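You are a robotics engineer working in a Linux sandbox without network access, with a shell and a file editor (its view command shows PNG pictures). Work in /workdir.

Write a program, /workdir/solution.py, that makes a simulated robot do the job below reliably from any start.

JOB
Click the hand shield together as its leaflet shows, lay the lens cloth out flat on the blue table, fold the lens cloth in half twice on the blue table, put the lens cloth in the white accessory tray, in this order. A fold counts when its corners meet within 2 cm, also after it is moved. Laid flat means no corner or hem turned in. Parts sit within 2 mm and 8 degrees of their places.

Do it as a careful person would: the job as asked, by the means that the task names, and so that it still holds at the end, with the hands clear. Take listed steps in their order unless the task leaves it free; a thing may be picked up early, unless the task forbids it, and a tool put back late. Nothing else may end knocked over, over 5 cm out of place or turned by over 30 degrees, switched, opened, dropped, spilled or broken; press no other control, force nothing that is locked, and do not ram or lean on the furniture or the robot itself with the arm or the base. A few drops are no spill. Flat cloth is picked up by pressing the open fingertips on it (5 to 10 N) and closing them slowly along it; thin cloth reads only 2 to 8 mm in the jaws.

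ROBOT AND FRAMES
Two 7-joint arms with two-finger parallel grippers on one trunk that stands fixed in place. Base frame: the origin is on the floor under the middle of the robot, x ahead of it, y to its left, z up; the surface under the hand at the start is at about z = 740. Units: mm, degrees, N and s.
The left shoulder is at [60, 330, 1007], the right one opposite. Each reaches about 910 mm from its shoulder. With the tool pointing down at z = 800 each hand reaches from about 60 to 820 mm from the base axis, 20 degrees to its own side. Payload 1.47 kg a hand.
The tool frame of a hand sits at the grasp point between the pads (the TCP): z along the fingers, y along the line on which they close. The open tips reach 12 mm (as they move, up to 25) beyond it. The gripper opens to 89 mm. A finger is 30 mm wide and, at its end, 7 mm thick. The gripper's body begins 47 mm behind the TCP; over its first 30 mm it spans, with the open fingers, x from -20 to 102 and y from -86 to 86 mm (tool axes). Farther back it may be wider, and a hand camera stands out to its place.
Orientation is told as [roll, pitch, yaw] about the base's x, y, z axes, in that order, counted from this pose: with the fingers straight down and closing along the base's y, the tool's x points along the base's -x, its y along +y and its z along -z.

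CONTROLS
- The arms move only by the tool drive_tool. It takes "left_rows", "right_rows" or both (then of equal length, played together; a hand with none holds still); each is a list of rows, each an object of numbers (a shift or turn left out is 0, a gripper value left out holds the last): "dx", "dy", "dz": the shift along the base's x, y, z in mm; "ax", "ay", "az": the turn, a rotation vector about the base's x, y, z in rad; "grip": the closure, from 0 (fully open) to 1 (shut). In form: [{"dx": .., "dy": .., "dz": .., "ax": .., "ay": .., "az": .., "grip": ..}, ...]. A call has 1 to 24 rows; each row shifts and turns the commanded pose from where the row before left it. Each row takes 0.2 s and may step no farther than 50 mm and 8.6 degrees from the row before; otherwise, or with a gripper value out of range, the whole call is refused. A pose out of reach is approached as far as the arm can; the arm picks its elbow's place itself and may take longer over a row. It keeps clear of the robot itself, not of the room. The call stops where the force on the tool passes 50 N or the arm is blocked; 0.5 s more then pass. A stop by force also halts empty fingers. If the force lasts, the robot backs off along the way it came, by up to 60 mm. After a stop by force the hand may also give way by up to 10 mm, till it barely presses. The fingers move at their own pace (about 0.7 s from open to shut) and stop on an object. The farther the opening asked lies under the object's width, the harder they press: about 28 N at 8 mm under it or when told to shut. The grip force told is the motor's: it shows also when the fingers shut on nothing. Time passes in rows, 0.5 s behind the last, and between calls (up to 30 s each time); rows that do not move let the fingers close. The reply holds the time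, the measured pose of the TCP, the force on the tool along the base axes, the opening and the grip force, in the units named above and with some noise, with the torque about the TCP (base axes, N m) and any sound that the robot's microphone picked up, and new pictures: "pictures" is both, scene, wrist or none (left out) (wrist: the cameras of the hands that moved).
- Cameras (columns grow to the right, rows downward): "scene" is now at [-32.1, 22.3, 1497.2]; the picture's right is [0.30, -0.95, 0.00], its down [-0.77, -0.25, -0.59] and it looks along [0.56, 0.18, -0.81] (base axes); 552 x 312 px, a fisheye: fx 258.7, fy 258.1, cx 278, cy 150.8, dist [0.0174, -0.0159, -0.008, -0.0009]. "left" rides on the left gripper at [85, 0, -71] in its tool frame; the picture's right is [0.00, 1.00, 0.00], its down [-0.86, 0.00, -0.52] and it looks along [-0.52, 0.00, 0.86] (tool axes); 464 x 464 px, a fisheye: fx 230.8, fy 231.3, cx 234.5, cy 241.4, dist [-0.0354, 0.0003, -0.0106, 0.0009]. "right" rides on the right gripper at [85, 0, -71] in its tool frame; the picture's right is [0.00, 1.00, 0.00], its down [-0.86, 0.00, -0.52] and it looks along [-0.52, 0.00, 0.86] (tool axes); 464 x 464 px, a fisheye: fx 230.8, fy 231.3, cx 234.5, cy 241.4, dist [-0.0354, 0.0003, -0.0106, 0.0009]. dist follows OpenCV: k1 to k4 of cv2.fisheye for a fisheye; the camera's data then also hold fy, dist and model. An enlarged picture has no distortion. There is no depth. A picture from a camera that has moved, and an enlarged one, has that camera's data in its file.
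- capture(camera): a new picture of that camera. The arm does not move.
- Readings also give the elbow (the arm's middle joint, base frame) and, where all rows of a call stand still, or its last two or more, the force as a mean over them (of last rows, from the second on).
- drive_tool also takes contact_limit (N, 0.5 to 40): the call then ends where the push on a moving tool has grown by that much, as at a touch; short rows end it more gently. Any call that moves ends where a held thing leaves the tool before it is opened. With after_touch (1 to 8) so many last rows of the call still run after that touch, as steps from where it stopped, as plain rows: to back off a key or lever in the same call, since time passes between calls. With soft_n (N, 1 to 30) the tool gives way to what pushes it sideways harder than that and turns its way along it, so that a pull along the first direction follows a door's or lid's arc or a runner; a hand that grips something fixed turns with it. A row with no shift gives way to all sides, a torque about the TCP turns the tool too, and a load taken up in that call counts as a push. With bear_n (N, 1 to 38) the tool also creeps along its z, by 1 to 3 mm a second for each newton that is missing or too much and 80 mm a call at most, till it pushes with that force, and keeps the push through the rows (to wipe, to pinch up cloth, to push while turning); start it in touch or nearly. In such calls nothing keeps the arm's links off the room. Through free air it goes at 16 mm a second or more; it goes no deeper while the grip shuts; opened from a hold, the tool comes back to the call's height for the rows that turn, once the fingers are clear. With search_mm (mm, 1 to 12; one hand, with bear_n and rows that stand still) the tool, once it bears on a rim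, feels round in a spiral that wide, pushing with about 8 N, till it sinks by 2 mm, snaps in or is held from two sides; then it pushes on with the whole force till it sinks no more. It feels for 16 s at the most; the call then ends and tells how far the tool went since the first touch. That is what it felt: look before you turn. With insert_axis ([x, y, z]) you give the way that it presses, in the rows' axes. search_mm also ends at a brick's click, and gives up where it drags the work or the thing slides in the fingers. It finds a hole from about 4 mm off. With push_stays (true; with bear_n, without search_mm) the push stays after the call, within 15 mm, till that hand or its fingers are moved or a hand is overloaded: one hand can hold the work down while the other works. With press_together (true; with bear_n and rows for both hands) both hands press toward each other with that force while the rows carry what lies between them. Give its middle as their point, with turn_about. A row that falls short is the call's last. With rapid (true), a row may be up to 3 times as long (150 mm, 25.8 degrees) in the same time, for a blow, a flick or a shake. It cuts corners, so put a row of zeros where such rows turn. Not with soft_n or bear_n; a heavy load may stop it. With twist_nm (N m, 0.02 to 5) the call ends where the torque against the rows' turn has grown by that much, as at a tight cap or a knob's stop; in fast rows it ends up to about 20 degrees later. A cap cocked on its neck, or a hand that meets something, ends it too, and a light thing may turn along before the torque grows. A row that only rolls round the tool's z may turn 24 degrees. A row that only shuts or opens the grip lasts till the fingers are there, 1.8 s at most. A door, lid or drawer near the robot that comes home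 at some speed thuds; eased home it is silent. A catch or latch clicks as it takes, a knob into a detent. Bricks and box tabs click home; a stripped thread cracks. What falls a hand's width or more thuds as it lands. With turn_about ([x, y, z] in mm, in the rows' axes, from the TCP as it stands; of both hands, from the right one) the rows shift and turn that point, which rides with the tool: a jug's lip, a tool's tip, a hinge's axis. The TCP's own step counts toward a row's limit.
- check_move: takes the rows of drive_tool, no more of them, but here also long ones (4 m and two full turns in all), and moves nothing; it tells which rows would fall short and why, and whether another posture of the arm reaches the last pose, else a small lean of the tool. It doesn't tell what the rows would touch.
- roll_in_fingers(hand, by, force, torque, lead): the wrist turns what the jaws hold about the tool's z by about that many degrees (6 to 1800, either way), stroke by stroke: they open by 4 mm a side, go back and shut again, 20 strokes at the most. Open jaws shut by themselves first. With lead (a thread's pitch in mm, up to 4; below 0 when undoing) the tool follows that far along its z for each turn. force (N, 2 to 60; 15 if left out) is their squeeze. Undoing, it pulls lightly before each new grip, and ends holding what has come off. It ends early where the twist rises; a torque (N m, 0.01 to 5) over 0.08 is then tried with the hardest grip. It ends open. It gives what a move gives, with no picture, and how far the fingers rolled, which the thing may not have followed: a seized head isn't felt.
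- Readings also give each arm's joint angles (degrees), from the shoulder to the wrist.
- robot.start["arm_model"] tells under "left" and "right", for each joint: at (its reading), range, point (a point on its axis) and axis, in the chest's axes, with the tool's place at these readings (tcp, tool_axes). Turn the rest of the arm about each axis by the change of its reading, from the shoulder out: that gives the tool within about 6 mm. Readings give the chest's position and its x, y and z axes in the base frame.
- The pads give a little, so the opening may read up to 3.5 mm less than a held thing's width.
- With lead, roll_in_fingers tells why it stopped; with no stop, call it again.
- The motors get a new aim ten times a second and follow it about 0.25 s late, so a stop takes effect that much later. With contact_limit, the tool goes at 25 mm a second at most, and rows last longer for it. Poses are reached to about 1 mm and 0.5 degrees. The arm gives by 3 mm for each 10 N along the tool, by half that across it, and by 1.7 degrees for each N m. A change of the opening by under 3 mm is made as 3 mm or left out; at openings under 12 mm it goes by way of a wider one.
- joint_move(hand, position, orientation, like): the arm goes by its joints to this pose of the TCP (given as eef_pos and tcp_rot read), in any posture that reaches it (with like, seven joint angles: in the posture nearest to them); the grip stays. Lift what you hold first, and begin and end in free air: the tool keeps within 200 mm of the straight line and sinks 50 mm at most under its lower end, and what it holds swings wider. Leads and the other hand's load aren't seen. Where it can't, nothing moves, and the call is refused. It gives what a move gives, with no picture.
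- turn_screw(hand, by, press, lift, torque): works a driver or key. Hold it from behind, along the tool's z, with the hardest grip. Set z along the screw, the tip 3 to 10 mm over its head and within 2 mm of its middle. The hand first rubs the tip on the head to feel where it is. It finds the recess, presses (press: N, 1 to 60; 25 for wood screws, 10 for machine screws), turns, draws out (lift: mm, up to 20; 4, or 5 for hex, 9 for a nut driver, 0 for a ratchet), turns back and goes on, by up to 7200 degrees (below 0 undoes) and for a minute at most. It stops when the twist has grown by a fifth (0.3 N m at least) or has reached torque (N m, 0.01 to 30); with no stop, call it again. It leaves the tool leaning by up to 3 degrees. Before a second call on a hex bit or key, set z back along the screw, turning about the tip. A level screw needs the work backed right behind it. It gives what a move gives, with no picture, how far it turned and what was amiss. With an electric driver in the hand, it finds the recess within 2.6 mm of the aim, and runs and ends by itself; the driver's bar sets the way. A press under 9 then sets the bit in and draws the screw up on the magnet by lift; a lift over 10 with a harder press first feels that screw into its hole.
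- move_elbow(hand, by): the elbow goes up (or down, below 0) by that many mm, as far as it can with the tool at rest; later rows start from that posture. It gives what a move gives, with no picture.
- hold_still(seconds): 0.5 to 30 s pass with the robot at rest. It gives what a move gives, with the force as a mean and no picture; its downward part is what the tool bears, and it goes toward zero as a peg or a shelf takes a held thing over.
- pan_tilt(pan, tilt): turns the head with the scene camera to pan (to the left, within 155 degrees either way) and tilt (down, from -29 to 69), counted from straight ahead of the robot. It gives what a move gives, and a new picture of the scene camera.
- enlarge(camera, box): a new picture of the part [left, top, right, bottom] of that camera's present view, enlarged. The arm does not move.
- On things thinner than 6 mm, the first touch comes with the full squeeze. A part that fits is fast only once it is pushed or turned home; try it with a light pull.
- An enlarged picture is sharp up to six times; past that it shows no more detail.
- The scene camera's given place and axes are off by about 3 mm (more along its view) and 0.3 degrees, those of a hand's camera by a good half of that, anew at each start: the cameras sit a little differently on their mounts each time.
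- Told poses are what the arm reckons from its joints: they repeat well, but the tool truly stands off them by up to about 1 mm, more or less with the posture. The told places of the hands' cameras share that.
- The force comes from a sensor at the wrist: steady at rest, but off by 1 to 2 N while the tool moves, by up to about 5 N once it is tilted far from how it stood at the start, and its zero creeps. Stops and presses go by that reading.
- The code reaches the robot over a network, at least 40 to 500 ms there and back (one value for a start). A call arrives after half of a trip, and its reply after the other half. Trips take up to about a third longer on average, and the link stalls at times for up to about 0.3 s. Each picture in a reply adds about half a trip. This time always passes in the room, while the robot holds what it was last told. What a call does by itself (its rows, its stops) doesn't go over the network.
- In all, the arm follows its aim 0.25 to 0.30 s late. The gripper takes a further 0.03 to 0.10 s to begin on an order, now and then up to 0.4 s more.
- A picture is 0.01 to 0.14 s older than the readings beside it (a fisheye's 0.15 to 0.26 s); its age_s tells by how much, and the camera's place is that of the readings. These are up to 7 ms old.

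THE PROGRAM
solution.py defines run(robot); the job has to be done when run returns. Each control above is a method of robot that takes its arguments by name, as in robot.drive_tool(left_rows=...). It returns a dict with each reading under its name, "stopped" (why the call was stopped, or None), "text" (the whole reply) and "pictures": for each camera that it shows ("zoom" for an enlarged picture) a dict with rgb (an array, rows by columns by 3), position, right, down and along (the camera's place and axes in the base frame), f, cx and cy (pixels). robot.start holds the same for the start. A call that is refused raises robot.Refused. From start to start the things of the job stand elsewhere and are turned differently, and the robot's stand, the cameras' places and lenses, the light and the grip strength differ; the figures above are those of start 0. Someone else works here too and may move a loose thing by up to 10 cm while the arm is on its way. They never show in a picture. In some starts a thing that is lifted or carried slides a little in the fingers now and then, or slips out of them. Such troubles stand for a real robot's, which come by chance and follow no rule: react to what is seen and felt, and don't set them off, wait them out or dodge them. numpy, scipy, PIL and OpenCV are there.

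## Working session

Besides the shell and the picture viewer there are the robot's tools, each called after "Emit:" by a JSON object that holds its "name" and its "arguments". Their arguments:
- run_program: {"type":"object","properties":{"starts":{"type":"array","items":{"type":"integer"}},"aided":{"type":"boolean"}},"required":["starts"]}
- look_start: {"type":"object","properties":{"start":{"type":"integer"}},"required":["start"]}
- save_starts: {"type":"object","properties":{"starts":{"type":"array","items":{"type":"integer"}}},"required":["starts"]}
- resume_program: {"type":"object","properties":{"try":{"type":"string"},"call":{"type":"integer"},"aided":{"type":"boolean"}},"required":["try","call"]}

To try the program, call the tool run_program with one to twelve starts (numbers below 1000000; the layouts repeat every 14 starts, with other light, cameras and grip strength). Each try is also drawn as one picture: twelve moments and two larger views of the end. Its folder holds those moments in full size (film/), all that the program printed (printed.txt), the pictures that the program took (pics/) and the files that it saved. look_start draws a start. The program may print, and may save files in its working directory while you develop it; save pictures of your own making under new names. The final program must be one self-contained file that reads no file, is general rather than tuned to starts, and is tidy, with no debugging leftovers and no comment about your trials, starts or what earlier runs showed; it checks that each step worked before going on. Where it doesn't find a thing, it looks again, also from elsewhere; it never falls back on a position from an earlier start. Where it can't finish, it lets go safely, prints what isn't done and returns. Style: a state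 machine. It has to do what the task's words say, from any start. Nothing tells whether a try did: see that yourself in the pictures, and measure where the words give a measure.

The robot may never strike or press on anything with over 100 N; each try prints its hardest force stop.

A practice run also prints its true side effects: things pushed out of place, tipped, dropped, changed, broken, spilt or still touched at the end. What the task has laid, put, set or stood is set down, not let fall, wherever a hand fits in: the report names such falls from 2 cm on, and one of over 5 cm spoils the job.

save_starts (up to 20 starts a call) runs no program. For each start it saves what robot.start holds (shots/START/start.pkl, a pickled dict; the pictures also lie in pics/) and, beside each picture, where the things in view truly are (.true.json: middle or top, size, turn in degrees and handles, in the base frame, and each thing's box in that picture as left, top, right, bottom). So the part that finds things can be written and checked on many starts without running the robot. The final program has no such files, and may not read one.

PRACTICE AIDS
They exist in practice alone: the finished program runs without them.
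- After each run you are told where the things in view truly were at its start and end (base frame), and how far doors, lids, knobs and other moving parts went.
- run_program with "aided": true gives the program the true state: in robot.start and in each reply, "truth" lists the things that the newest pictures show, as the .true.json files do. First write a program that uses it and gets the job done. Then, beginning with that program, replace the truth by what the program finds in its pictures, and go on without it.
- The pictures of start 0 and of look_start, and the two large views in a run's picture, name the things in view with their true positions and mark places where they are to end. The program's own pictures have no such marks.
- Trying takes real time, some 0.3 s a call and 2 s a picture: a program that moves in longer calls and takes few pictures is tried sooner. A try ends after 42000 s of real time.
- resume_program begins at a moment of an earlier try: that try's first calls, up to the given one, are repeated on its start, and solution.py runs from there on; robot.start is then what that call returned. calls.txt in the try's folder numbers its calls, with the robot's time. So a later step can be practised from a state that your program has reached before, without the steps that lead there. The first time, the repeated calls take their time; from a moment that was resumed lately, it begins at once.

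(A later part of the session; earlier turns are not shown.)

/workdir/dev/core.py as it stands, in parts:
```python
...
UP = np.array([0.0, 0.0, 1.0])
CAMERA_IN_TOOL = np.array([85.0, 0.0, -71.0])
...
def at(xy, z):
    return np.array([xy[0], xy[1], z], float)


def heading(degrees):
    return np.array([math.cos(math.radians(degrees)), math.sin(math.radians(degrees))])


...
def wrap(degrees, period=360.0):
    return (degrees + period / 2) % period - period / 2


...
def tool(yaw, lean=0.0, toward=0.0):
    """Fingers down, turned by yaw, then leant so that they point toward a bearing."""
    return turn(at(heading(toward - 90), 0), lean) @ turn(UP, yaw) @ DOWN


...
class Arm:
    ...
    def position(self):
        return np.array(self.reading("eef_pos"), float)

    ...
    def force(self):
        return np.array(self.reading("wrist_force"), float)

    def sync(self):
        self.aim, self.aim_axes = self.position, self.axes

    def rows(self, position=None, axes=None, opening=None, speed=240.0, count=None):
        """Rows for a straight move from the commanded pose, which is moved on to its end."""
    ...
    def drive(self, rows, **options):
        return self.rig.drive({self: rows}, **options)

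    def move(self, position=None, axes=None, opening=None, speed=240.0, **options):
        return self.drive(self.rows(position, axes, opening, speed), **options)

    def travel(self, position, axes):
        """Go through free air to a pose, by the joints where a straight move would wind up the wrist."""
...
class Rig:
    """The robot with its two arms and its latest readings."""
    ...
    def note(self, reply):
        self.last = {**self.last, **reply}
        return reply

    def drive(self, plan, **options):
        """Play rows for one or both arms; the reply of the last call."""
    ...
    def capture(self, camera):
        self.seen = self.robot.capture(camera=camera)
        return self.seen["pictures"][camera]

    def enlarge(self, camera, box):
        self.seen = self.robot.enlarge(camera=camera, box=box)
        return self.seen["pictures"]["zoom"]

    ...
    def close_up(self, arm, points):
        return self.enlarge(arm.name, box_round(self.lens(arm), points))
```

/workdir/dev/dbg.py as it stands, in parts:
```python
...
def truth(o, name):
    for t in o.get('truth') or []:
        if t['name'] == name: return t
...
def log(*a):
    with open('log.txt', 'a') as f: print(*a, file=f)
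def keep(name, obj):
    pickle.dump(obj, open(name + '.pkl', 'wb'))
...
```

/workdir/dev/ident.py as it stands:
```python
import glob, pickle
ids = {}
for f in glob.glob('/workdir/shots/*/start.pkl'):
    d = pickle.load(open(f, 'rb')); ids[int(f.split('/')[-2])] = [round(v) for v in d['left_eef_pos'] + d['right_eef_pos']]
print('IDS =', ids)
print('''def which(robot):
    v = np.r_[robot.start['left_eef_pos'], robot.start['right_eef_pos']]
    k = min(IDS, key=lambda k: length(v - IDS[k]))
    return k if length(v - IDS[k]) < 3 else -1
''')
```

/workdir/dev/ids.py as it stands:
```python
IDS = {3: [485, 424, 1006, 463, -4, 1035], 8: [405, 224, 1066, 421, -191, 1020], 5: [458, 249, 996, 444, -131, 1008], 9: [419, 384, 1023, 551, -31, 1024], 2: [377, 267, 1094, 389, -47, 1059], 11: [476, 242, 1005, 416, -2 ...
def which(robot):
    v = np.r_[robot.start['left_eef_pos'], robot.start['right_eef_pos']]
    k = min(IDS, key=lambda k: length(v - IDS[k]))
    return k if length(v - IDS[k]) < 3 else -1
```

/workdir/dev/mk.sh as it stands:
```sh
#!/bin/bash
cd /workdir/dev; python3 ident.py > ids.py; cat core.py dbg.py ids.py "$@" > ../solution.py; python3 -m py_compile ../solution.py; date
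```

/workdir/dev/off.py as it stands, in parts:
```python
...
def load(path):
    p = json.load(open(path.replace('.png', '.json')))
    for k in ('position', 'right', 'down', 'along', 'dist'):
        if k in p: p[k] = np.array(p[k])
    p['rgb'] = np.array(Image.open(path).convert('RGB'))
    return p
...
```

View /workdir/pics/m.png

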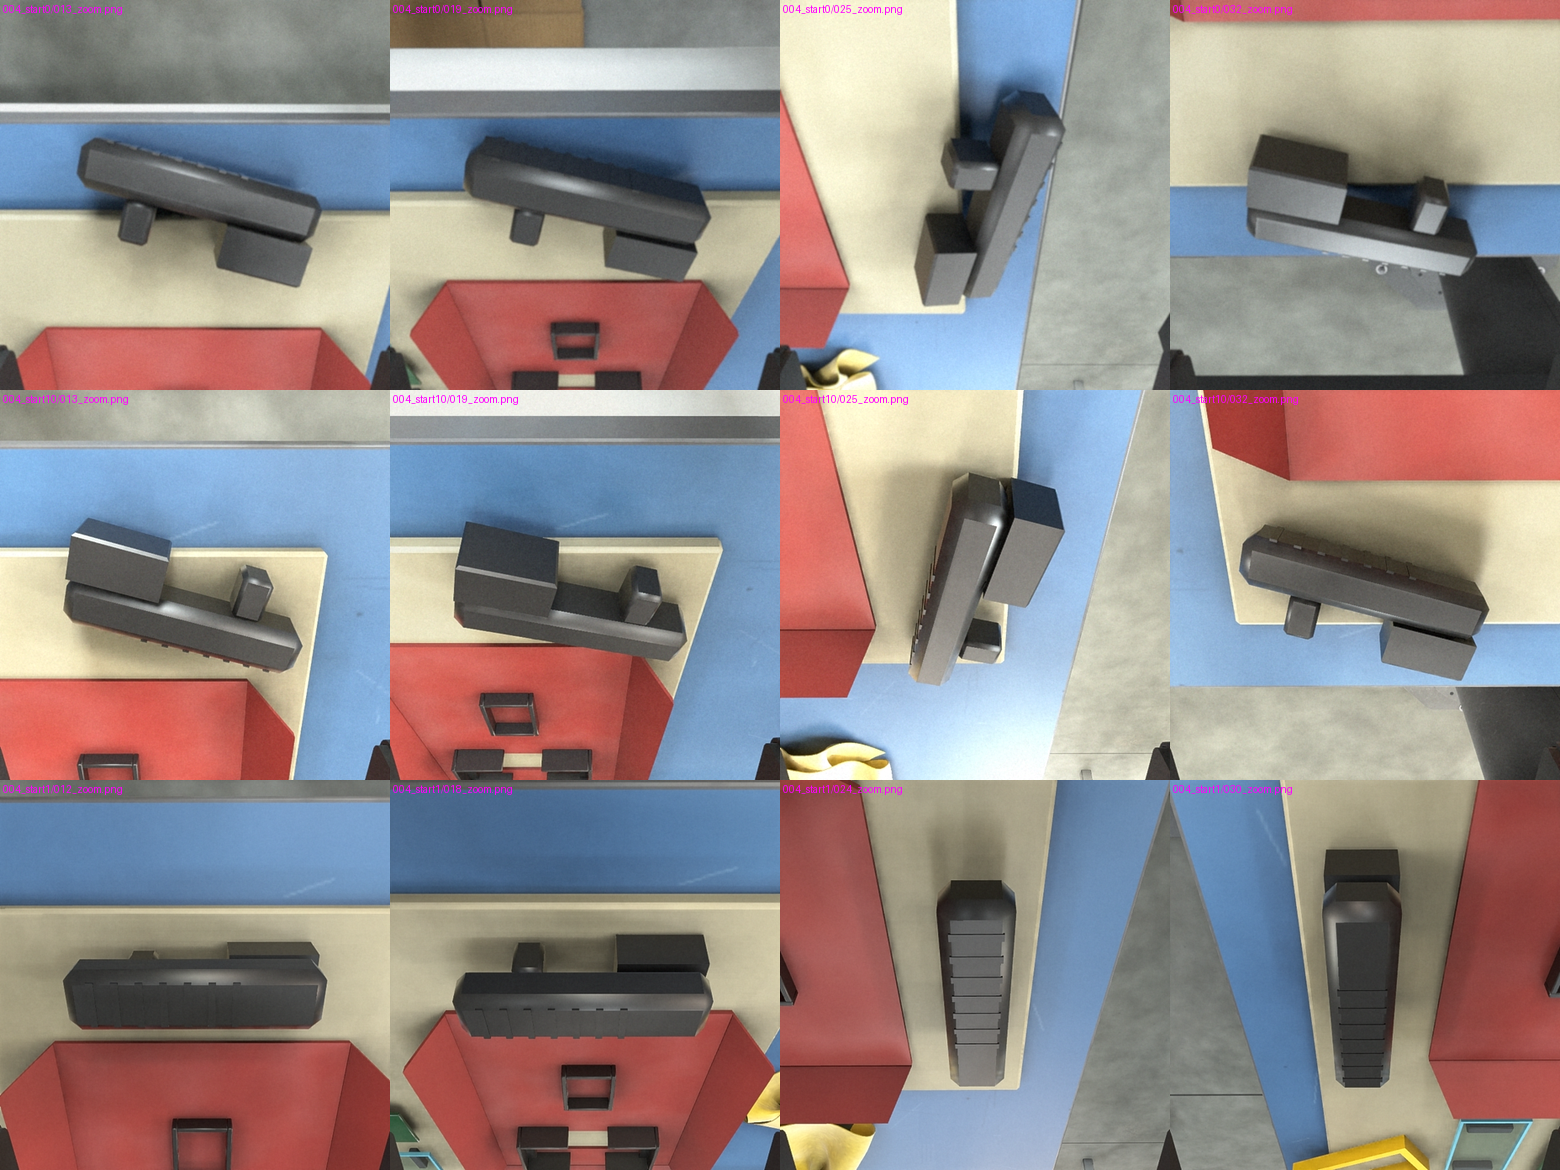

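```bash
cd /workdir; cat > /tmp/a.py <<'E'
import sys; sys.path.insert(0,'/workdir/dev')
from off import *
for r in ('008_start2','008_start15'):
    for n in ('over0','near0','over1','near1','over2','near2','near3','near4'):
        p,P,R=pickle.load(open(f'/workdir/runs/{r}/{n}.pkl','rb'))
        print(r,n,np.round(R.T@(p['position']-P)-CAMERA_IN_TOOL,1),np.round(p['position']-P-R@CAMERA_IN_TOOL,1), np.round(P))
for k in (2,15):
    s=pickle.load(open(f'/workdir/shots/{k}/start.pkl','rb'))
    for h in ('left','right'):
        p=s['pictures'][h]; print(k,h,p['position'],s[h+'_eef_pos'],s[h+'_tcp_rot'], load(f'/workdir/runs/008_start{k}/pics/000_{h}.png')['position'])
print(s.keys()); print(s['text'][:3000] if 'text' in s else '')
E
python3 /tmp/a.py; head -20 runs/008_start2/calls.txt; cat runs/008_start2/printed.txt | head
```

```text
008_start2 over0 [-0.7  0.8  0.1] [-0.8  0.7 -0.1] [599. 206. 830.]
008_start2 near0 [-0.6  0.9  0.4] [-0.9  0.6 -0.4] [600. 207. 800.]
008_start2 over1 [-0.7  0.9  0.5] [-0.9  0.7 -0.5] [599. 207. 830.]
008_start2 near1 [-0.4  1.2  0.7] [-1.2  0.4 -0.7] [600. 208. 800.]
008_start2 over2 [-0.6  0.8  0.2] [-0.8  0.6 -0.2] [599. 209. 830.]
008_start2 near2 [-0.6  1.1  0.1] [-1.1  0.6 -0.1] [600. 208. 800.]
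008_start2 near3 [-0.2  0.9  0.3] [-0.9  0.2 -0.3] [599. 209. 806.]
008_start2 near4 [1.3 0.7 0.6] [-1.3  0.7 -0.7] [495. 207. 818.]
008_start15 over0 [-0.8 -0.4  1.8] [-0.4 -0.8 -1.8] [649.  60. 830.]
008_start15 near0 [-0.3  0.1 -0.1] [ 0.1 -0.3  0.1] [649.  58. 800.]
008_start15 over1 [-0.9 -0.   0.6] [-0.  -0.9 -0.6] [650.  58. 830.]
008_start15 near1 [-2.2  0.3  3.1] [ 0.3 -2.2 -3.1] [649.  60. 802.]
008_start15 over2 [-0.3 -0.5 -0.3] [-0.5 -0.3  0.3] [648.  57. 829.]
008_start15 near2 [-0.9  0.1 -0. ] [ 0.1 -0.9  0. ] [649.  57. 799.]
008_start15 near3 [-1.8  0.2  1.8] [ 0.2 -1.8 -1.8] [649.  59. 807.]
008_start15 near4 [-0.   1.   0.4] [-0.  -1.  -0.4] [543.  58. 817.]
2 left [ 290.7  267.5 1164.6] [377.2, 266.8, 1094.0] [0.0, -0.1, 0.0] [ 290.7  267.5 1164.6]
2 right [ 304.1  -47.  1129.2] [388.7, -46.9, 1058.7] [0.0, 0.0, 0.0] [ 304.1  -47.  1129.2]
15 left [ 316.8  231.5 1161.1] [401.8, 229.9, 1090.5] [0.0, -0.1, -0.1] [ 316.8  231.5 1161.1]
15 right [ 352.  -152.3 1115.1] [437.1, -151.3, 1044.5] [-0.1, 0.0, 0.1] [ 352.  -152.3 1115.1]
dict_keys(['stopped', 'text', 't', 'left_eef_pos', 'left_tcp_rot', 'left_wrist_force', 'left_torque', 'left_grip_width', 'left_grasp_force', 'left_joint angles', 'left_elbow', 'right_eef_pos', 'right_tcp_rot', 'right_wrist_force', 'right_torque', 'right_grip_width', 'right_grasp_force', 'right_joint angles', 'right_elbow', 'chest position', 'chest axes', 'head pan, tilt', 'pictures', 'arm_model'])
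t: 0.0
left_eef_pos: [401.8, 229.9, 1090.5]
left_tcp_rot: [0.0, -0.1, -0.1]
left_wrist_force: [0.0, 0.0, 0.0]
left_torque: [0.0, 0.0, 0.0]
left_grip_width: 88.8
left_grasp_force: 0.1
left_joint angles: [36.0, -24.7, -15.3, 119.6, -6.4, 84.2, -157.3]
left_elbow: [7.0, 386.0, 1294.0]
right_eef_pos: [437.1, -151.3, 1044.5]
right_tcp_rot: [-0.1, 0.0, 0.1]
right_wrist_force: [0.0, 0.0, 0.0]
right_torque: [0.0, 0.0, 0.0]
right_grip_width: 88.8
right_grasp_force: 0.0
right_joint angles: [83.2, -19.9, -49.7, 116.4, -15.5, 77.3, -141.3]
right_elbow: [92.1, -401.9, 1293.9]
chest position: [0.0, -0.0, 1007.2]
chest axes: [[1.0, -0.0002, 0.0], [0.0002, 1.0, 0.0], [0.0, 0.0, 1.0]]
head pan, tilt: [8.4, 59.3]
1 0.1 s capture
2 3.3 s drive_tool
3 6.3 s drive_tool
4 7.5 s drive_tool
5 8.5 s drive_tool
6 8.6 s enlarge
7 9.6 s drive_tool
8 11.0 s drive_tool
9 11.8 s drive_tool
10 13.4 s drive_tool
11 16.2 s drive_tool
12 16.2 s enlarge
13 17.9 s drive_tool
14 18.0 s enlarge
15 19.3 s drive_tool
16 19.4 s enlarge
17 20.4 s drive_tool
18 21.4 s drive_tool
19 21.5 s enlarge
20 23.5 s drive_tool
```

```bash
cd /workdir
cat > dev/a1.py <<'E'
def shot(rig, arm, tag, points=None, box=None):
    arm.drive([{}])
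    pic = rig.capture(arm.name) if points is None and box is None else rig.enlarge(arm.name, box) if box else rig.close_up(arm, points)
    rig.note(rig.seen)
    keep('s_' + tag, (pic, arm.position, arm.axes, arm.opening, rig.seen.get('truth')))
    return pic
def above(arm, xy, z, R, h=150):
    return at(xy, z + h) - R @ CAMERA_IN_TOOL
def oblong(c, yaw, a, b, z):
    return np.array([at(np.asarray(c[:2]) + i * a * heading(yaw) + j * b * heading(yaw + 90), z) for i in (-1, 0, 1) for j in (-1, 0, 1)])
def state(rig, *names):
    for t in rig.seen['truth']:
        if any(n in t['name'] for n in names): log('   ', t['name'], t['centre'], t['yaw'], t['tilt'], t['foot_top_z'])
def seat(rig, arm, xy, z, tag):
    arm.move(at(xy, z + 22)); arm.move(at(xy, z + 16))
    r = arm.move(at(xy, z - 3), contact_limit=5)
    log(tag, 'first stop', round(arm.position[2] - z, 1), np.round(arm.position[:2] - xy, 1))
    if arm.position[2] > z + 4:
        t = rig.last['t']
        arm.drive([{}, {}], bear_n=8, search_mm=4)
        log(tag, 'searched', round(arm.position[2] - z, 1), np.round(arm.position[:2] - xy, 1), round(rig.last['t'] - t, 1))
        if arm.position[2] > z + 2:
            arm.move(arm.aim - 15 * UP, contact_limit=5); log(tag, 'after', round(arm.position[2] - z, 1))
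def press(rig, arm, xy, z, opening, tag):
    arm.move(at(xy, z + 14)); arm.move(opening=opening); arm.move(at(xy, z - 8), contact_limit=5); z0 = arm.position[2]
    for k in range(5):
        r = arm.drive([{'dz': -3.0}, {}, {}]); log(tag, 'press', round(arm.position[2] - z0, 1), arm.force[2])
        if r['stopped'] or arm.force[2] > 38: break
    arm.sync(); arm.move(at(xy, z + 30))
def run(robot):
    rig = Rig(robot); k = int(abs(robot.start['left_eef_pos'][0]) * 10 + abs(robot.start['right_eef_pos'][1]) * 10); rng = np.random.default_rng(k)
    for a in (rig.left, rig.right):
        for tag, box in (('a', [95, 270, 175, 350]), ('b', [294, 270, 374, 350])):
            pic = rig.enlarge(a.name, box); rig.note(rig.seen); keep(f's_tip_{a.name}_{tag}', (pic, a.position, a.axes, a.opening, None))
    shell = np.array(truth(robot.start, 'hand shield')['centre']) if truth(robot.start, 'hand shield') else None
    if shell is None: rig.capture('scene'); shell = np.array(truth(rig.seen, 'hand shield')['centre'])
    W = shell[:2] + [45.5, 0]; K = shell[:2] + [-52.5, 0]
    arm, other = (rig.left, rig.right) if shell[1] > 120 else (rig.right, rig.left)
    yaw = 90 if arm is rig.left else 270
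    Rg, Rf = tool(yaw), tool(180)
    other.move([350, 450 * np.sign(other.model.shoulder[1]), 1050])
    Rs = tool(180, 8, 0); arm.travel(at(shell[:2] + [-50, -85], 1110) - Rs @ CAMERA_IN_TOOL, Rs); shot(rig, arm, 'survey'); T = rig.seen['truth']
    arm.travel(above(arm, K, 762, Rf, 150), Rf); shot(rig, arm, 'socket', oblong(K, 0, 45, 45, 762))
    arm.travel(above(arm, W, 771, Rf, 150), Rf); shot(rig, arm, 'holder180', oblong(W, 0, 75, 75, 771))
    arm.travel(above(arm, W, 771, Rg, 150), Rg); shot(rig, arm, 'holder', oblong(W, 0, 75, 75, 771))
    glasses = sorted([t['centre'] for t in T if 'glass' in t['name'] and 'retainer' not in t['name']])
    def off(): return rng.choice([0, 1, 1.5, 2.5]) * heading(rng.choice([0, 90, 180, 270]))
    for k, G in enumerate(glasses):
        arm.move(above(arm, G, 761, Rg), Rg, opening=66); shot(rig, arm, 'glass%d' % k, oblong(G, 0, 75, 75, 761))
        if k == 1: shot(rig, arm, 'glasswide')
        arm.drive(arm.rows(at(G, 810)) + arm.rows(at(G, 779), speed=120) + [{}] + arm.rows(opening=46))
        arm.drive(arm.rows(at(G, 825)) + arm.rows(above(arm, W, 771, Rg), Rg))
        shot(rig, arm, 'held%d' % k)
        d = off(); log('glass', k, 'offset', d)
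        arm.move(at(W + d, 830)); seat(rig, arm, W + d, 779.5 + 3 * k, 'glass')
        arm.drive(arm.rows(opening=62) + arm.rows(at(W, 830)) + arm.rows(above(arm, W, 771, Rg)))
        shot(rig, arm, 'after%d' % k, oblong(W, 0, 75, 75, 771)); state(rig, 'cover', 'filter', 'hand shield')
        W = np.array(truth(rig.seen, 'hand shield')['centre'][:2]) + [45.5, 0]
    t = [t for t in T if 'retainer' in t['name']][0]; C = np.array(t['centre']); mid = 130 if arm is rig.left else 225
    ry = mid + wrap(t['yaw'] - mid, 180); Rr = tool(ry)
    arm.travel(above(arm, C, 762, Rr), Rr); arm.move(opening=70); shot(rig, arm, 'retainer', oblong(C, 0, 80, 80, 762)); state(rig, 'retainer')
    arm.drive(arm.rows(at(C, 810)) + arm.rows(at(C, C[2] + 20), speed=120) + [{}] + arm.rows(opening=42))
    arm.move(at(C, 835)); arm.travel(above(arm, W, 771, Rg), Rg); shot(rig, arm, 'held3'); shot(rig, arm, 'held3z', box=[130, 180, 340, 390]); state(rig, 'retainer')
    d = off(); log('retainer offset', d)
    arm.move(at(W + d, 835)); seat(rig, arm, W + d, 793.5, 'retainer')
    for f in (10, 20, 30):
        arm.drive([{}] * 4, bear_n=f); log('bear', f, round(arm.position[2] - 793.5, 1), arm.force)
    arm.move(arm.aim + 8 * UP, speed=40) if False else None
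    arm.drive(arm.rows(opening=62) + arm.rows(at(W, 835)) + arm.rows(above(arm, W, 771, Rg)))
    shot(rig, arm, 'after3', oblong(W, 0, 75, 75, 775)); state(rig, 'retainer', 'hand shield')
    arm.move(at(W, 835)); press(rig, arm, W, 805, 36, 'retainer')
    arm.move(above(arm, W, 771, Rg)); shot(rig, arm, 'after3p', oblong(W, 0, 75, 75, 775)); state(rig, 'retainer', 'cover', 'filter', 'hand shield')
    K = np.array(truth(rig.seen, 'hand shield')['centre'][:2]) + [-52.5, 0]
    t = [t for t in T if 'grip' in t['name']][0]; C = np.array(t['centre']); G = C[:2] + [0, 34]; Rq = tool(270)
    arm.move(arm.aim + 30 * UP, opening=50); arm.travel(above(arm, C + [70, 0, 0], 780, Rf, 170), Rf); shot(rig, arm, 'gripside', oblong(C, 0, 80, 80, 780))
    arm.travel(above(arm, C, 787, Rq), Rq); shot(rig, arm, 'grip', oblong(C, 0, 80, 80, 787)); state(rig, 'grip')
    arm.drive(arm.rows(at(G, 835)) + arm.rows(at(G, 797), speed=120) + [{}] + arm.rows(opening=10))
    arm.move(at(G, 860)); arm.travel(above(arm, K, 790, Rf), Rf); shot(rig, arm, 'held4'); shot(rig, arm, 'held4z', box=[150, 190, 320, 360]); state(rig, 'grip')
    d = off(); log('grip offset', d)
    arm.move(at(K + d, 850)); arm.move(at(K + d, 818)); shot(rig, arm, 'near4', box=[170, 170, 300, 300]); seat(rig, arm, K + d, 800, 'grip')
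    for f in (10, 20, 30):
        arm.drive([{}] * 4, bear_n=f); log('bear', f, round(arm.position[2] - 800, 1), arm.force)
    arm.drive(arm.rows(opening=50) + arm.rows(at(K, 850)) + arm.rows(above(arm, K - [34, 0], 790, Rf)))
    shot(rig, arm, 'after4', oblong(K - [34, 0], 0, 80, 80, 790)); state(rig, 'grip', 'hand shield')
    arm.move(at(K, 860)); press(rig, arm, K, 821, 0, 'grip')
    arm.move(above(arm, K - [34, 0], 790, Rf), opening=60); shot(rig, arm, 'after4p', oblong(K - [34, 0], 0, 80, 80, 790)); state(rig, 'grip', 'hand shield', 'retainer')
E
dev/mk.sh a1.py; cat dev/fake.py | head -60
```

```text
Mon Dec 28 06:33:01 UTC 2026
import sys, pickle; sys.path.insert(0,'/workdir'); sys.path.insert(0,'/workdir/dev')
import numpy as np, solution as S, clear
from core import *
S.log = lambda *a: None; S.peek = lambda *a, **k: None; S.Rig.note = S._note
class Fake:
    """Kinematic stand-in: reports reach, joint margins and clearance between the arms."""
    class Refused(Exception): pass
    def __init__(self, k, grip=4.2):
        self.start = pickle.load(open(f'/workdir/shots/{k}/start.pkl', 'rb')); self.s = dict(self.start); self.grip = grip
        self.m = {h: Kinematics(self.start['arm_model'][h], np.array(self.start['chest position']), self.start['chest axes']) for h in ('left', 'right')}
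        self.J = {h: np.radians(self.start[h + '_joint angles']) for h in self.m}; self.pose = {h: self.m[h].forward(self.J[h])[:2] for h in self.m}; self.t = 0; self.quiet = False
    def reply(self):
        for h in self.m:
            self.s[h + '_eef_pos'] = list(self.pose[h][0]); self.s[h + '_tcp_rot'] = angles_of(self.pose[h][1]); self.s[h + '_joint angles'] = list(np.degrees(self.J[h]))
        return dict(self.s, stopped=None, text='')
    def joint_move(self, hand, position, orientation, like=None):
        R = Rotation.from_euler('xyz', orientation, degrees=True).as_matrix() @ DOWN
        self.pose[hand] = np.array(position), R; self.J[hand] = self.m[hand].posture(*self.pose[hand]); self.t += 3
        print('  joint_move', hand, np.round(position)); return self.reply()
    def drive_tool(self, left_rows=None, right_rows=None, **o):
        rows = {h: r for h, r in (('left', left_rows), ('right', right_rows)) if r}; worst = {h: 999 for h in rows}; g = (999,); low = {h: 999 for h in rows}
        for i in range(len(next(iter(rows.values())))):
            self.t += .2
            for h, r in rows.items():
                r = r[i]; d = np.array([r.get(k, 0) for k in ('dx', 'dy', 'dz', 'ax', 'ay', 'az')], float)
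                assert length(d[:3]) <= 50 and length(d[3:]) <= .1501, d
                P, R = self.pose[h]; self.pose[h] = P + d[:3], Rotation.from_rotvec(d[3:]).as_matrix() @ R
                if 'grip' in r: self.s[h + '_grip_width'] = max(self.grip, 88.8 * (1 - r['grip']))
                seed = self.J[h].copy(); seed[2] *= .7; j = self.m[h].solve(*self.pose[h], seed)
                if j is None: worst[h] = -999
                else: self.J[h] = j; worst[h] = min(worst[h], self.m[h].margin(j))
            g = min(g, clear.gap(self.m['left'], self.J['left'], self.m['right'], self.J['right']) + (str(np.round(self.pose['right'][0] - self.o).astype(int)),))
        if 'bear_n' in o:
            for h in rows:
                P, R = self.pose[h]; self.pose[h] = P - UP * (P[2] + 25 * R[2, 2] - 13 * abs(R[2, 0]) - 740), R
        self.t += .7
        if not self.quiet and 'bear_n' not in o: print('  t%.0f' % self.t, ' '.join('%s %s lean %d margin %d J%s' % (h[0], np.round(self.pose[h][0] + 25 * self.pose[h][1][:, 2] - self.o).astype(int), np.degrees(np.arccos(min(1, -self.pose[h][1][2, 2]))), worst[h], np.degrees(self.J[h])[[2, 4, 5, 6]].astype(int)) for h in rows), 'gap', g)
        return self.reply()
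ZONES = {0: (320, 322.5), 1: (370, 172.5), 7: (370, 122.5)}
def make(k):
    f = Fake(k); f.o = np.r_[ZONES[k], 740]; rig = S.Rig(f); rig.note(f.reply()); rig.left.sync(); rig.right.sync()
    return f, rig, S.Cloth(rig, *ZONES[k])
```

Emit:
{"name": "run_program", "arguments": {"starts": [16,17,18,19,21,23,25,27], "aided": true}}

```text
start 16: the program ran to its end; ended at 223 s after 141 calls; force stops 0; side effects: none; picture: runs/024_start16/film.png
truly, at the start (base frame, mm): clear cover glass middle [640.0, 12.0, 759.0], turned -90.0 degrees; dark green filter glass middle [560.0, 12.0, 759.0], turned -90.0 degrees; clear cover glass middle [480.0, 12.0, 759.0], turned -90.0 degrees; yellow glass retainer middle [383.0, -55.0, 756.0], turned 46.0 degrees; black shield grip middle [384.0, 205.0, 771.0], turned 0.0 degrees; lens cloth middle [461.0, 463.0, 760.0], its own corners [[434.0, 566.0, 741.0], [471.0, 438.0, 741.0], [422.0, 347.0, 741.0], [493.0, 382.0, 770.0]], 21% lying open; blue table top [670.0, 490.0, 740.0], turned -90.0 degrees; white accessory tray top [500.0, 763.0, 744.0], turned -86.0 degrees; hand shield middle [554.0, 208.0, 766.0], turned -90.0 degrees; short kitting board middle [520.0, 130.0, 749.0], turned -90.0 degrees; shield leaflet middle [815.0, 456.0, 873.0], turned -87.0 degrees; white accessory tray middle [500.0, 763.0, 755.0], turned -86.0 degrees
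truly, at the end (base frame, mm): clear cover glass middle [615.0, 211.0, 771.0], turned -90.0 degrees; dark green filter glass middle [602.0, 211.0, 763.0], turned -91.0 degrees; clear cover glass middle [604.0, 211.0, 760.0], turned -91.0 degrees; yellow glass retainer middle [609.0, 211.0, 780.0], turned 85.0 degrees; black shield grip middle [440.0, 204.0, 777.0], turned -95.0 degrees; lens cloth middle [461.0, 463.0, 760.0], its own corners [[434.0, 566.0, 741.0], [471.0, 438.0, 741.0], [422.0, 347.0, 741.0], [493.0, 382.0, 770.0]], 21% lying open; blue table top [670.0, 490.0, 740.0], turned -90.0 degrees; short kitting board middle [520.0, 130.0, 749.0], turned -90.0 degrees; hand shield middle [557.0, 212.0, 766.0], turned -91.0 degrees

start 17: the program ran to its end; ended at 220 s after 143 calls; force stops 1, the hardest at 50 N; side effects: none; picture: runs/024_start17/film.png
truly, at the start (base frame, mm): clear cover glass middle [640.0, 12.0, 759.0], turned -90.0 degrees; dark green filter glass middle [560.0, 12.0, 759.0], turned -90.0 degrees; clear cover glass middle [480.0, 12.0, 759.0], turned -90.0 degrees; yellow glass retainer middle [374.0, -32.0, 756.0], turned -180.0 degrees; black shield grip middle [384.0, 205.0, 771.0], turned 0.0 degrees; lens cloth middle [537.0, 446.0, 756.0], its own corners [[516.0, 540.0, 741.0], [588.0, 472.0, 741.0], [502.0, 329.0, 750.0], [447.0, 358.0, 741.0]], 27% lying open; blue table top [670.0, 490.0, 740.0], turned -90.0 degrees; white accessory tray top [560.0, 733.0, 744.0], turned -90.0 degrees; hand shield middle [554.0, 208.0, 766.0], turned -90.0 degrees; short kitting board middle [520.0, 130.0, 749.0], turned -90.0 degrees; shield leaflet middle [821.0, 439.0, 873.0], turned -86.0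 degrees
truly, at the end (base frame, mm): clear cover glass middle [614.0, 202.0, 770.0], turned -93.0 degrees; dark green filter glass middle [613.0, 210.0, 767.0], turned -92.0 degrees; clear cover glass middle [613.0, 215.0, 765.0], turned -91.0 degrees; yellow glass retainer middle [614.0, 205.0, 778.0], turned 87.0 degrees; black shield grip middle [477.0, 205.0, 774.0], turned -91.0 degrees; lens cloth middle [537.0, 446.0, 756.0], its own corners [[516.0, 540.0, 741.0], [588.0, 472.0, 741.0], [502.0, 329.0, 750.0], [447.0, 358.0, 741.0]], 27% lying open; blue table top [670.0, 490.0, 740.0], turned -90.0 degrees; short kitting board middle [520.0, 130.0, 749.0], turned -90.0 degrees; hand shield middle [566.0, 204.0, 766.0], turned -91.0 degrees

start 18: the program ran to its end; ended at 248 s after 143 calls; force stops 0; side effects: none; picture: runs/024_start18/film.png
truly, at the start (base frame, mm): clear cover glass middle [690.0, -138.0, 759.0], turned -90.0 degrees; dark green filter glass middle [610.0, -138.0, 759.0], turned -90.0 degrees; clear cover glass middle [530.0, -138.0, 759.0], turned -90.0 degrees; yellow glass retainer middle [412.0, -225.0, 753.0], turned 81.0 degrees; black shield grip middle [434.0, 55.0, 771.0], turned 0.0 degrees; lens cloth middle [524.0, 328.0, 759.0], its own corners [[500.0, 421.0, 741.0], [573.0, 345.0, 741.0], [487.0, 219.0, 741.0], [482.0, 248.0, 741.0]], 19% lying open; blue table top [720.0, 340.0, 740.0], turned -90.0 degrees; white accessory tray top [551.0, 582.0, 744.0], turned -72.0 degrees; short kitting board middle [570.0, -20.0, 749.0], turned -90.0 degrees; hand shield middle [604.0, 58.0, 766.0], turned -90.0 degrees
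truly, at the end (base frame, mm): clear cover glass middle [652.0, 68.0, 771.0], turned -92.0 degrees; dark green filter glass middle [654.0, 85.0, 770.0], turned -92.0 degrees; clear cover glass middle [652.0, 57.0, 760.0], turned -92.0 degrees; yellow glass retainer middle [652.0, 64.0, 778.0], turned 89.0 degrees; black shield grip middle [516.0, 62.0, 775.0], turned -92.0 degrees; lens cloth middle [524.0, 328.0, 759.0], its own corners [[500.0, 421.0, 741.0], [573.0, 345.0, 741.0], [487.0, 219.0, 741.0], [482.0, 248.0, 741.0]], 19% lying open; blue table top [720.0, 340.0, 740.0], turned -90.0 degrees; white accessory tray top [551.0, 582.0, 744.0], turned -72.0 degrees; short kitting board middle [570.0, -20.0, 749.0], turned -90.0 degrees; hand shield middle [605.0, 59.0, 766.0], turned -92.0 degrees; white accessory tray middle [551.0, 582.0, 755.0], turned -72.0 degrees

start 19: the program ran to its end; ended at 215 s after 142 calls; force stops 0; side effects: none; picture: runs/024_start19/film.png
truly, at the start (base frame, mm): clear cover glass middle [690.0, -138.0, 759.0], turned -90.0 degrees; dark green filter glass middle [610.0, -138.0, 759.0], turned -90.0 degrees; clear cover glass middle [530.0, -138.0, 759.0], turned -90.0 degrees; yellow glass retainer middle [419.0, -192.0, 756.0], turned 33.0 degrees; black shield grip middle [434.0, 55.0, 771.0], turned 0.0 degrees; lens cloth middle [566.0, 354.0, 757.0], its own corners [[563.0, 451.0, 741.0], [623.0, 362.0, 742.0], [509.0, 255.0, 741.0], [557.0, 278.0, 760.0]], 20% lying open; blue table top [720.0, 340.0, 740.0], turned -90.0 degrees; white accessory tray top [503.0, 583.0, 744.0], turned -95.0 degrees; short kitting board middle [570.0, -20.0, 749.0], turned -90.0 degrees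; hand shield middle [604.0, 58.0, 766.0], turned -90.0 degrees
truly, at the end (base frame, mm): clear cover glass middle [648.0, 52.0, 770.0], turned -91.0 degrees; dark green filter glass middle [655.0, 52.0, 763.0], turned -91.0 degrees; clear cover glass middle [655.0, 52.0, 760.0], turned -91.0 degrees; yellow glass retainer middle [662.0, 63.0, 779.0], turned 89.0 degrees; black shield grip middle [519.0, 55.0, 775.0], turned -91.0 degrees; lens cloth middle [566.0, 354.0, 757.0], its own corners [[563.0, 451.0, 741.0], [623.0, 362.0, 742.0], [509.0, 255.0, 741.0], [557.0, 278.0, 760.0]], 20% lying open; blue table top [720.0, 340.0, 740.0], turned -90.0 degrees; white accessory tray top [503.0, 583.0, 744.0], turned -95.0 degrees; short kitting board middle [570.0, -20.0, 749.0], turned -90.0 degrees; hand shield middle [608.0, 53.0, 766.0], turned -91.0 degrees; white accessory tray middle [503.0, 583.0, 755.0], turned -95.0 degrees

start 21: the program ran to its end; ended at 230 s after 141 calls; force stops 0; side effects: none; picture: runs/024_start21/film.png
truly, at the start (base frame, mm): clear cover glass middle [690.0, -188.0, 759.0], turned -90.0 degrees; dark green filter glass middle [610.0, -188.0, 759.0], turned -90.0 degrees; clear cover glass middle [530.0, -188.0, 759.0], turned -90.0 degrees; yellow glass retainer middle [446.0, -244.0, 756.0], turned 113.0 degrees; black shield grip middle [434.0, 5.0, 771.0], turned 0.0 degrees; lens cloth middle [575.0, 262.0, 760.0], its own corners [[566.0, 359.0, 741.0], [634.0, 281.0, 743.0], [538.0, 159.0, 741.0], [574.0, 181.0, 760.0]], 19% lying open; blue table top [720.0, 290.0, 740.0], turned -90.0 degrees; white accessory tray top [634.0, 535.0, 744.0], turned -92.0 degrees; hand shield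 middle [604.0, 8.0, 766.0], turned -90.0 degrees; short kitting board middle [570.0, -70.0, 749.0], turned -90.0 degrees
truly, at the end (base frame, mm): clear cover glass middle [640.0, 17.0, 766.0], turned -91.0 degrees; dark green filter glass middle [640.0, 16.0, 763.0], turned -91.0 degrees; clear cover glass middle [640.0, 17.0, 760.0], turned -91.0 degrees; yellow glass retainer middle [640.0, 17.0, 774.0], turned 90.0 degrees; black shield grip middle [505.0, 19.0, 775.0], turned -91.0 degrees; lens cloth middle [575.0, 262.0, 760.0], its own corners [[566.0, 359.0, 741.0], [634.0, 281.0, 743.0], [538.0, 159.0, 741.0], [574.0, 181.0, 760.0]], 19% lying open; blue table top [720.0, 290.0, 740.0], turned -90.0 degrees; white accessory tray top [634.0, 535.0, 744.0], turned -92.0 degrees; hand shield middle [594.0, 17.0, 766.0], turned -91.0 degrees; short kitting board middle [570.0, -70.0, 749.0], turned -90.0 degrees; white accessory tray middle [634.0, 535.0, 755.0], turned -92.0 degrees

start 23: the program ran to its end; ended at 214 s after 142 calls; force stops 0; side effects: none; picture: runs/024_start23/film.png
truly, at the start (base frame, mm): clear cover glass middle [640.0, 12.0, 759.0], turned -90.0 degrees; dark green filter glass middle [560.0, 12.0, 759.0], turned -90.0 degrees; clear cover glass middle [480.0, 12.0, 759.0], turned -90.0 degrees; yellow glass retainer middle [398.0, 12.0, 756.0], turned -90.0 degrees; black shield grip middle [384.0, 205.0, 771.0], turned 0.0 degrees; lens cloth middle [533.0, 503.0, 761.0], its own corners [[516.0, 611.0, 741.0], [579.0, 518.0, 742.0], [475.0, 407.0, 741.0], [559.0, 428.0, 747.0]], 20% lying open; blue table top [670.0, 490.0, 740.0], turned -90.0 degrees; white accessory tray top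 [500.0, 758.0, 744.0], turned -89.0 degrees; hand shield middle [554.0, 208.0, 766.0], turned -90.0 degrees; short kitting board middle [520.0, 130.0, 749.0], turned -90.0 degrees
truly, at the end (base frame, mm): clear cover glass middle [624.0, 209.0, 775.0], turned -91.0 degrees; dark green filter glass middle [603.0, 203.0, 769.0], turned -91.0 degrees; clear cover glass middle [604.0, 209.0, 760.0], turned -90.0 degrees; yellow glass retainer middle [627.0, 209.0, 782.0], turned -91.0 degrees; black shield grip middle [468.0, 209.0, 774.0], turned -90.0 degrees; lens cloth middle [533.0, 503.0, 761.0], its own corners [[516.0, 611.0, 741.0], [579.0, 518.0, 742.0], [475.0, 407.0, 741.0], [559.0, 428.0, 747.0]], 20% lying open; blue table top [670.0, 490.0, 740.0], turned -90.0 degrees; short kitting board middle [520.0, 130.0, 749.0], turned -90.0 degrees; hand shield middle [557.0, 209.0, 766.0], turned -90.0 degrees

start 25: the program ran to its end; ended at 195 s after 141 calls; force stops 0; side effects: none; picture: runs/024_start25/film.png
truly, at the start (base frame, mm): clear cover glass middle [690.0, -188.0, 759.0], turned -90.0 degrees; dark green filter glass middle [610.0, -188.0, 759.0], turned -90.0 degrees; clear cover glass middle [530.0, -188.0, 759.0], turned -90.0 degrees; yellow glass retainer middle [419.0, -261.0, 755.0], turned -126.0 degrees; black shield grip middle [434.0, 5.0, 771.0], turned 0.0 degrees; lens cloth middle [609.0, 289.0, 760.0], its own corners [[601.0, 386.0, 741.0], [653.0, 289.0, 742.0], [552.0, 202.0, 742.0], [566.0, 228.0, 778.0]], 18% lying open; blue table top [720.0, 290.0, 740.0], turned -90.0 degrees; white accessory tray top [596.0, 521.0, 744.0], turned -103.0 degrees; short kitting board middle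 [570.0, -70.0, 749.0], turned -90.0 degrees; hand shield middle [604.0, 8.0, 766.0], turned -90.0 degrees
truly, at the end (base frame, mm): clear cover glass middle [646.0, 6.0, 766.0], turned -90.0 degrees; dark green filter glass middle [646.0, 7.0, 763.0], turned -90.0 degrees; clear cover glass middle [646.0, 7.0, 760.0], turned -90.0 degrees; yellow glass retainer middle [646.0, 6.0, 774.0], turned -91.0 degrees; black shield grip middle [511.0, 6.0, 774.0], turned -90.0 degrees; lens cloth middle [609.0, 289.0, 760.0], its own corners [[601.0, 386.0, 741.0], [653.0, 289.0, 742.0], [552.0, 202.0, 742.0], [566.0, 228.0, 778.0]], 18% lying open; blue table top [720.0, 290.0, 740.0], turned -90.0 degrees; white accessory tray top [596.0, 521.0, 744.0], turned -103.0 degrees; short kitting board middle [570.0, -70.0, 749.0], turned -90.0 degrees; hand shield middle [599.0, 6.0, 766.0], turned -90.0 degrees; white accessory tray middle [596.0, 521.0, 755.0], turned -103.0 degrees

start 27: the program ran to its end; ended at 181 s after 140 calls; force stops 0; side effects: none; picture: runs/024_start27/film.png
truly, at the start (base frame, mm): clear cover glass middle [690.0, -138.0, 759.0], turned -90.0 degrees; dark green filter glass middle [610.0, -138.0, 759.0], turned -90.0 degrees; clear cover glass middle [530.0, -138.0, 759.0], turned -90.0 degrees; yellow glass retainer middle [422.0, -146.0, 756.0], turned -136.0 degrees; black shield grip middle [434.0, 55.0, 771.0], turned 0.0 degrees; lens cloth middle [532.0, 305.0, 760.0], its own corners [[493.0, 398.0, 741.0], [575.0, 319.0, 742.0], [505.0, 193.0, 741.0], [496.0, 227.0, 747.0]], 17% lying open; blue table top [720.0, 340.0, 740.0], turned -90.0 degrees; white accessory tray top [532.0, 567.0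, 744.0], turned -91.0 degrees; short kitting board middle [570.0, -20.0, 749.0], turned -90.0 degrees; hand shield middle [604.0, 58.0, 766.0], turned -90.0 degrees
truly, at the end (base frame, mm): clear cover glass middle [646.0, 58.0, 766.0], turned -91.0 degrees; dark green filter glass middle [646.0, 58.0, 763.0], turned -91.0 degrees; clear cover glass middle [646.0, 57.0, 760.0], turned -91.0 degrees; yellow glass retainer middle [646.0, 58.0, 776.0], turned -90.0 degrees; black shield grip middle [510.0, 59.0, 775.0], turned -91.0 degrees; lens cloth middle [532.0, 305.0, 760.0], its own corners [[493.0, 398.0, 741.0], [575.0, 319.0, 742.0], [505.0, 193.0, 741.0], [496.0, 227.0, 747.0]], 17% lying open; blue table top [720.0, 340.0, 740.0], turned -90.0 degrees; white accessory tray top [532.0, 567.0, 744.0], turned -91.0 degrees; short kitting board middle [570.0, -20.0, 749.0], turned -90.0 degrees; hand shield middle [599.0, 59.0, 766.0], turned -91.0 degrees; white accessory tray middle [532.0, 567.0, 755.0], turned -91.0 degrees
```

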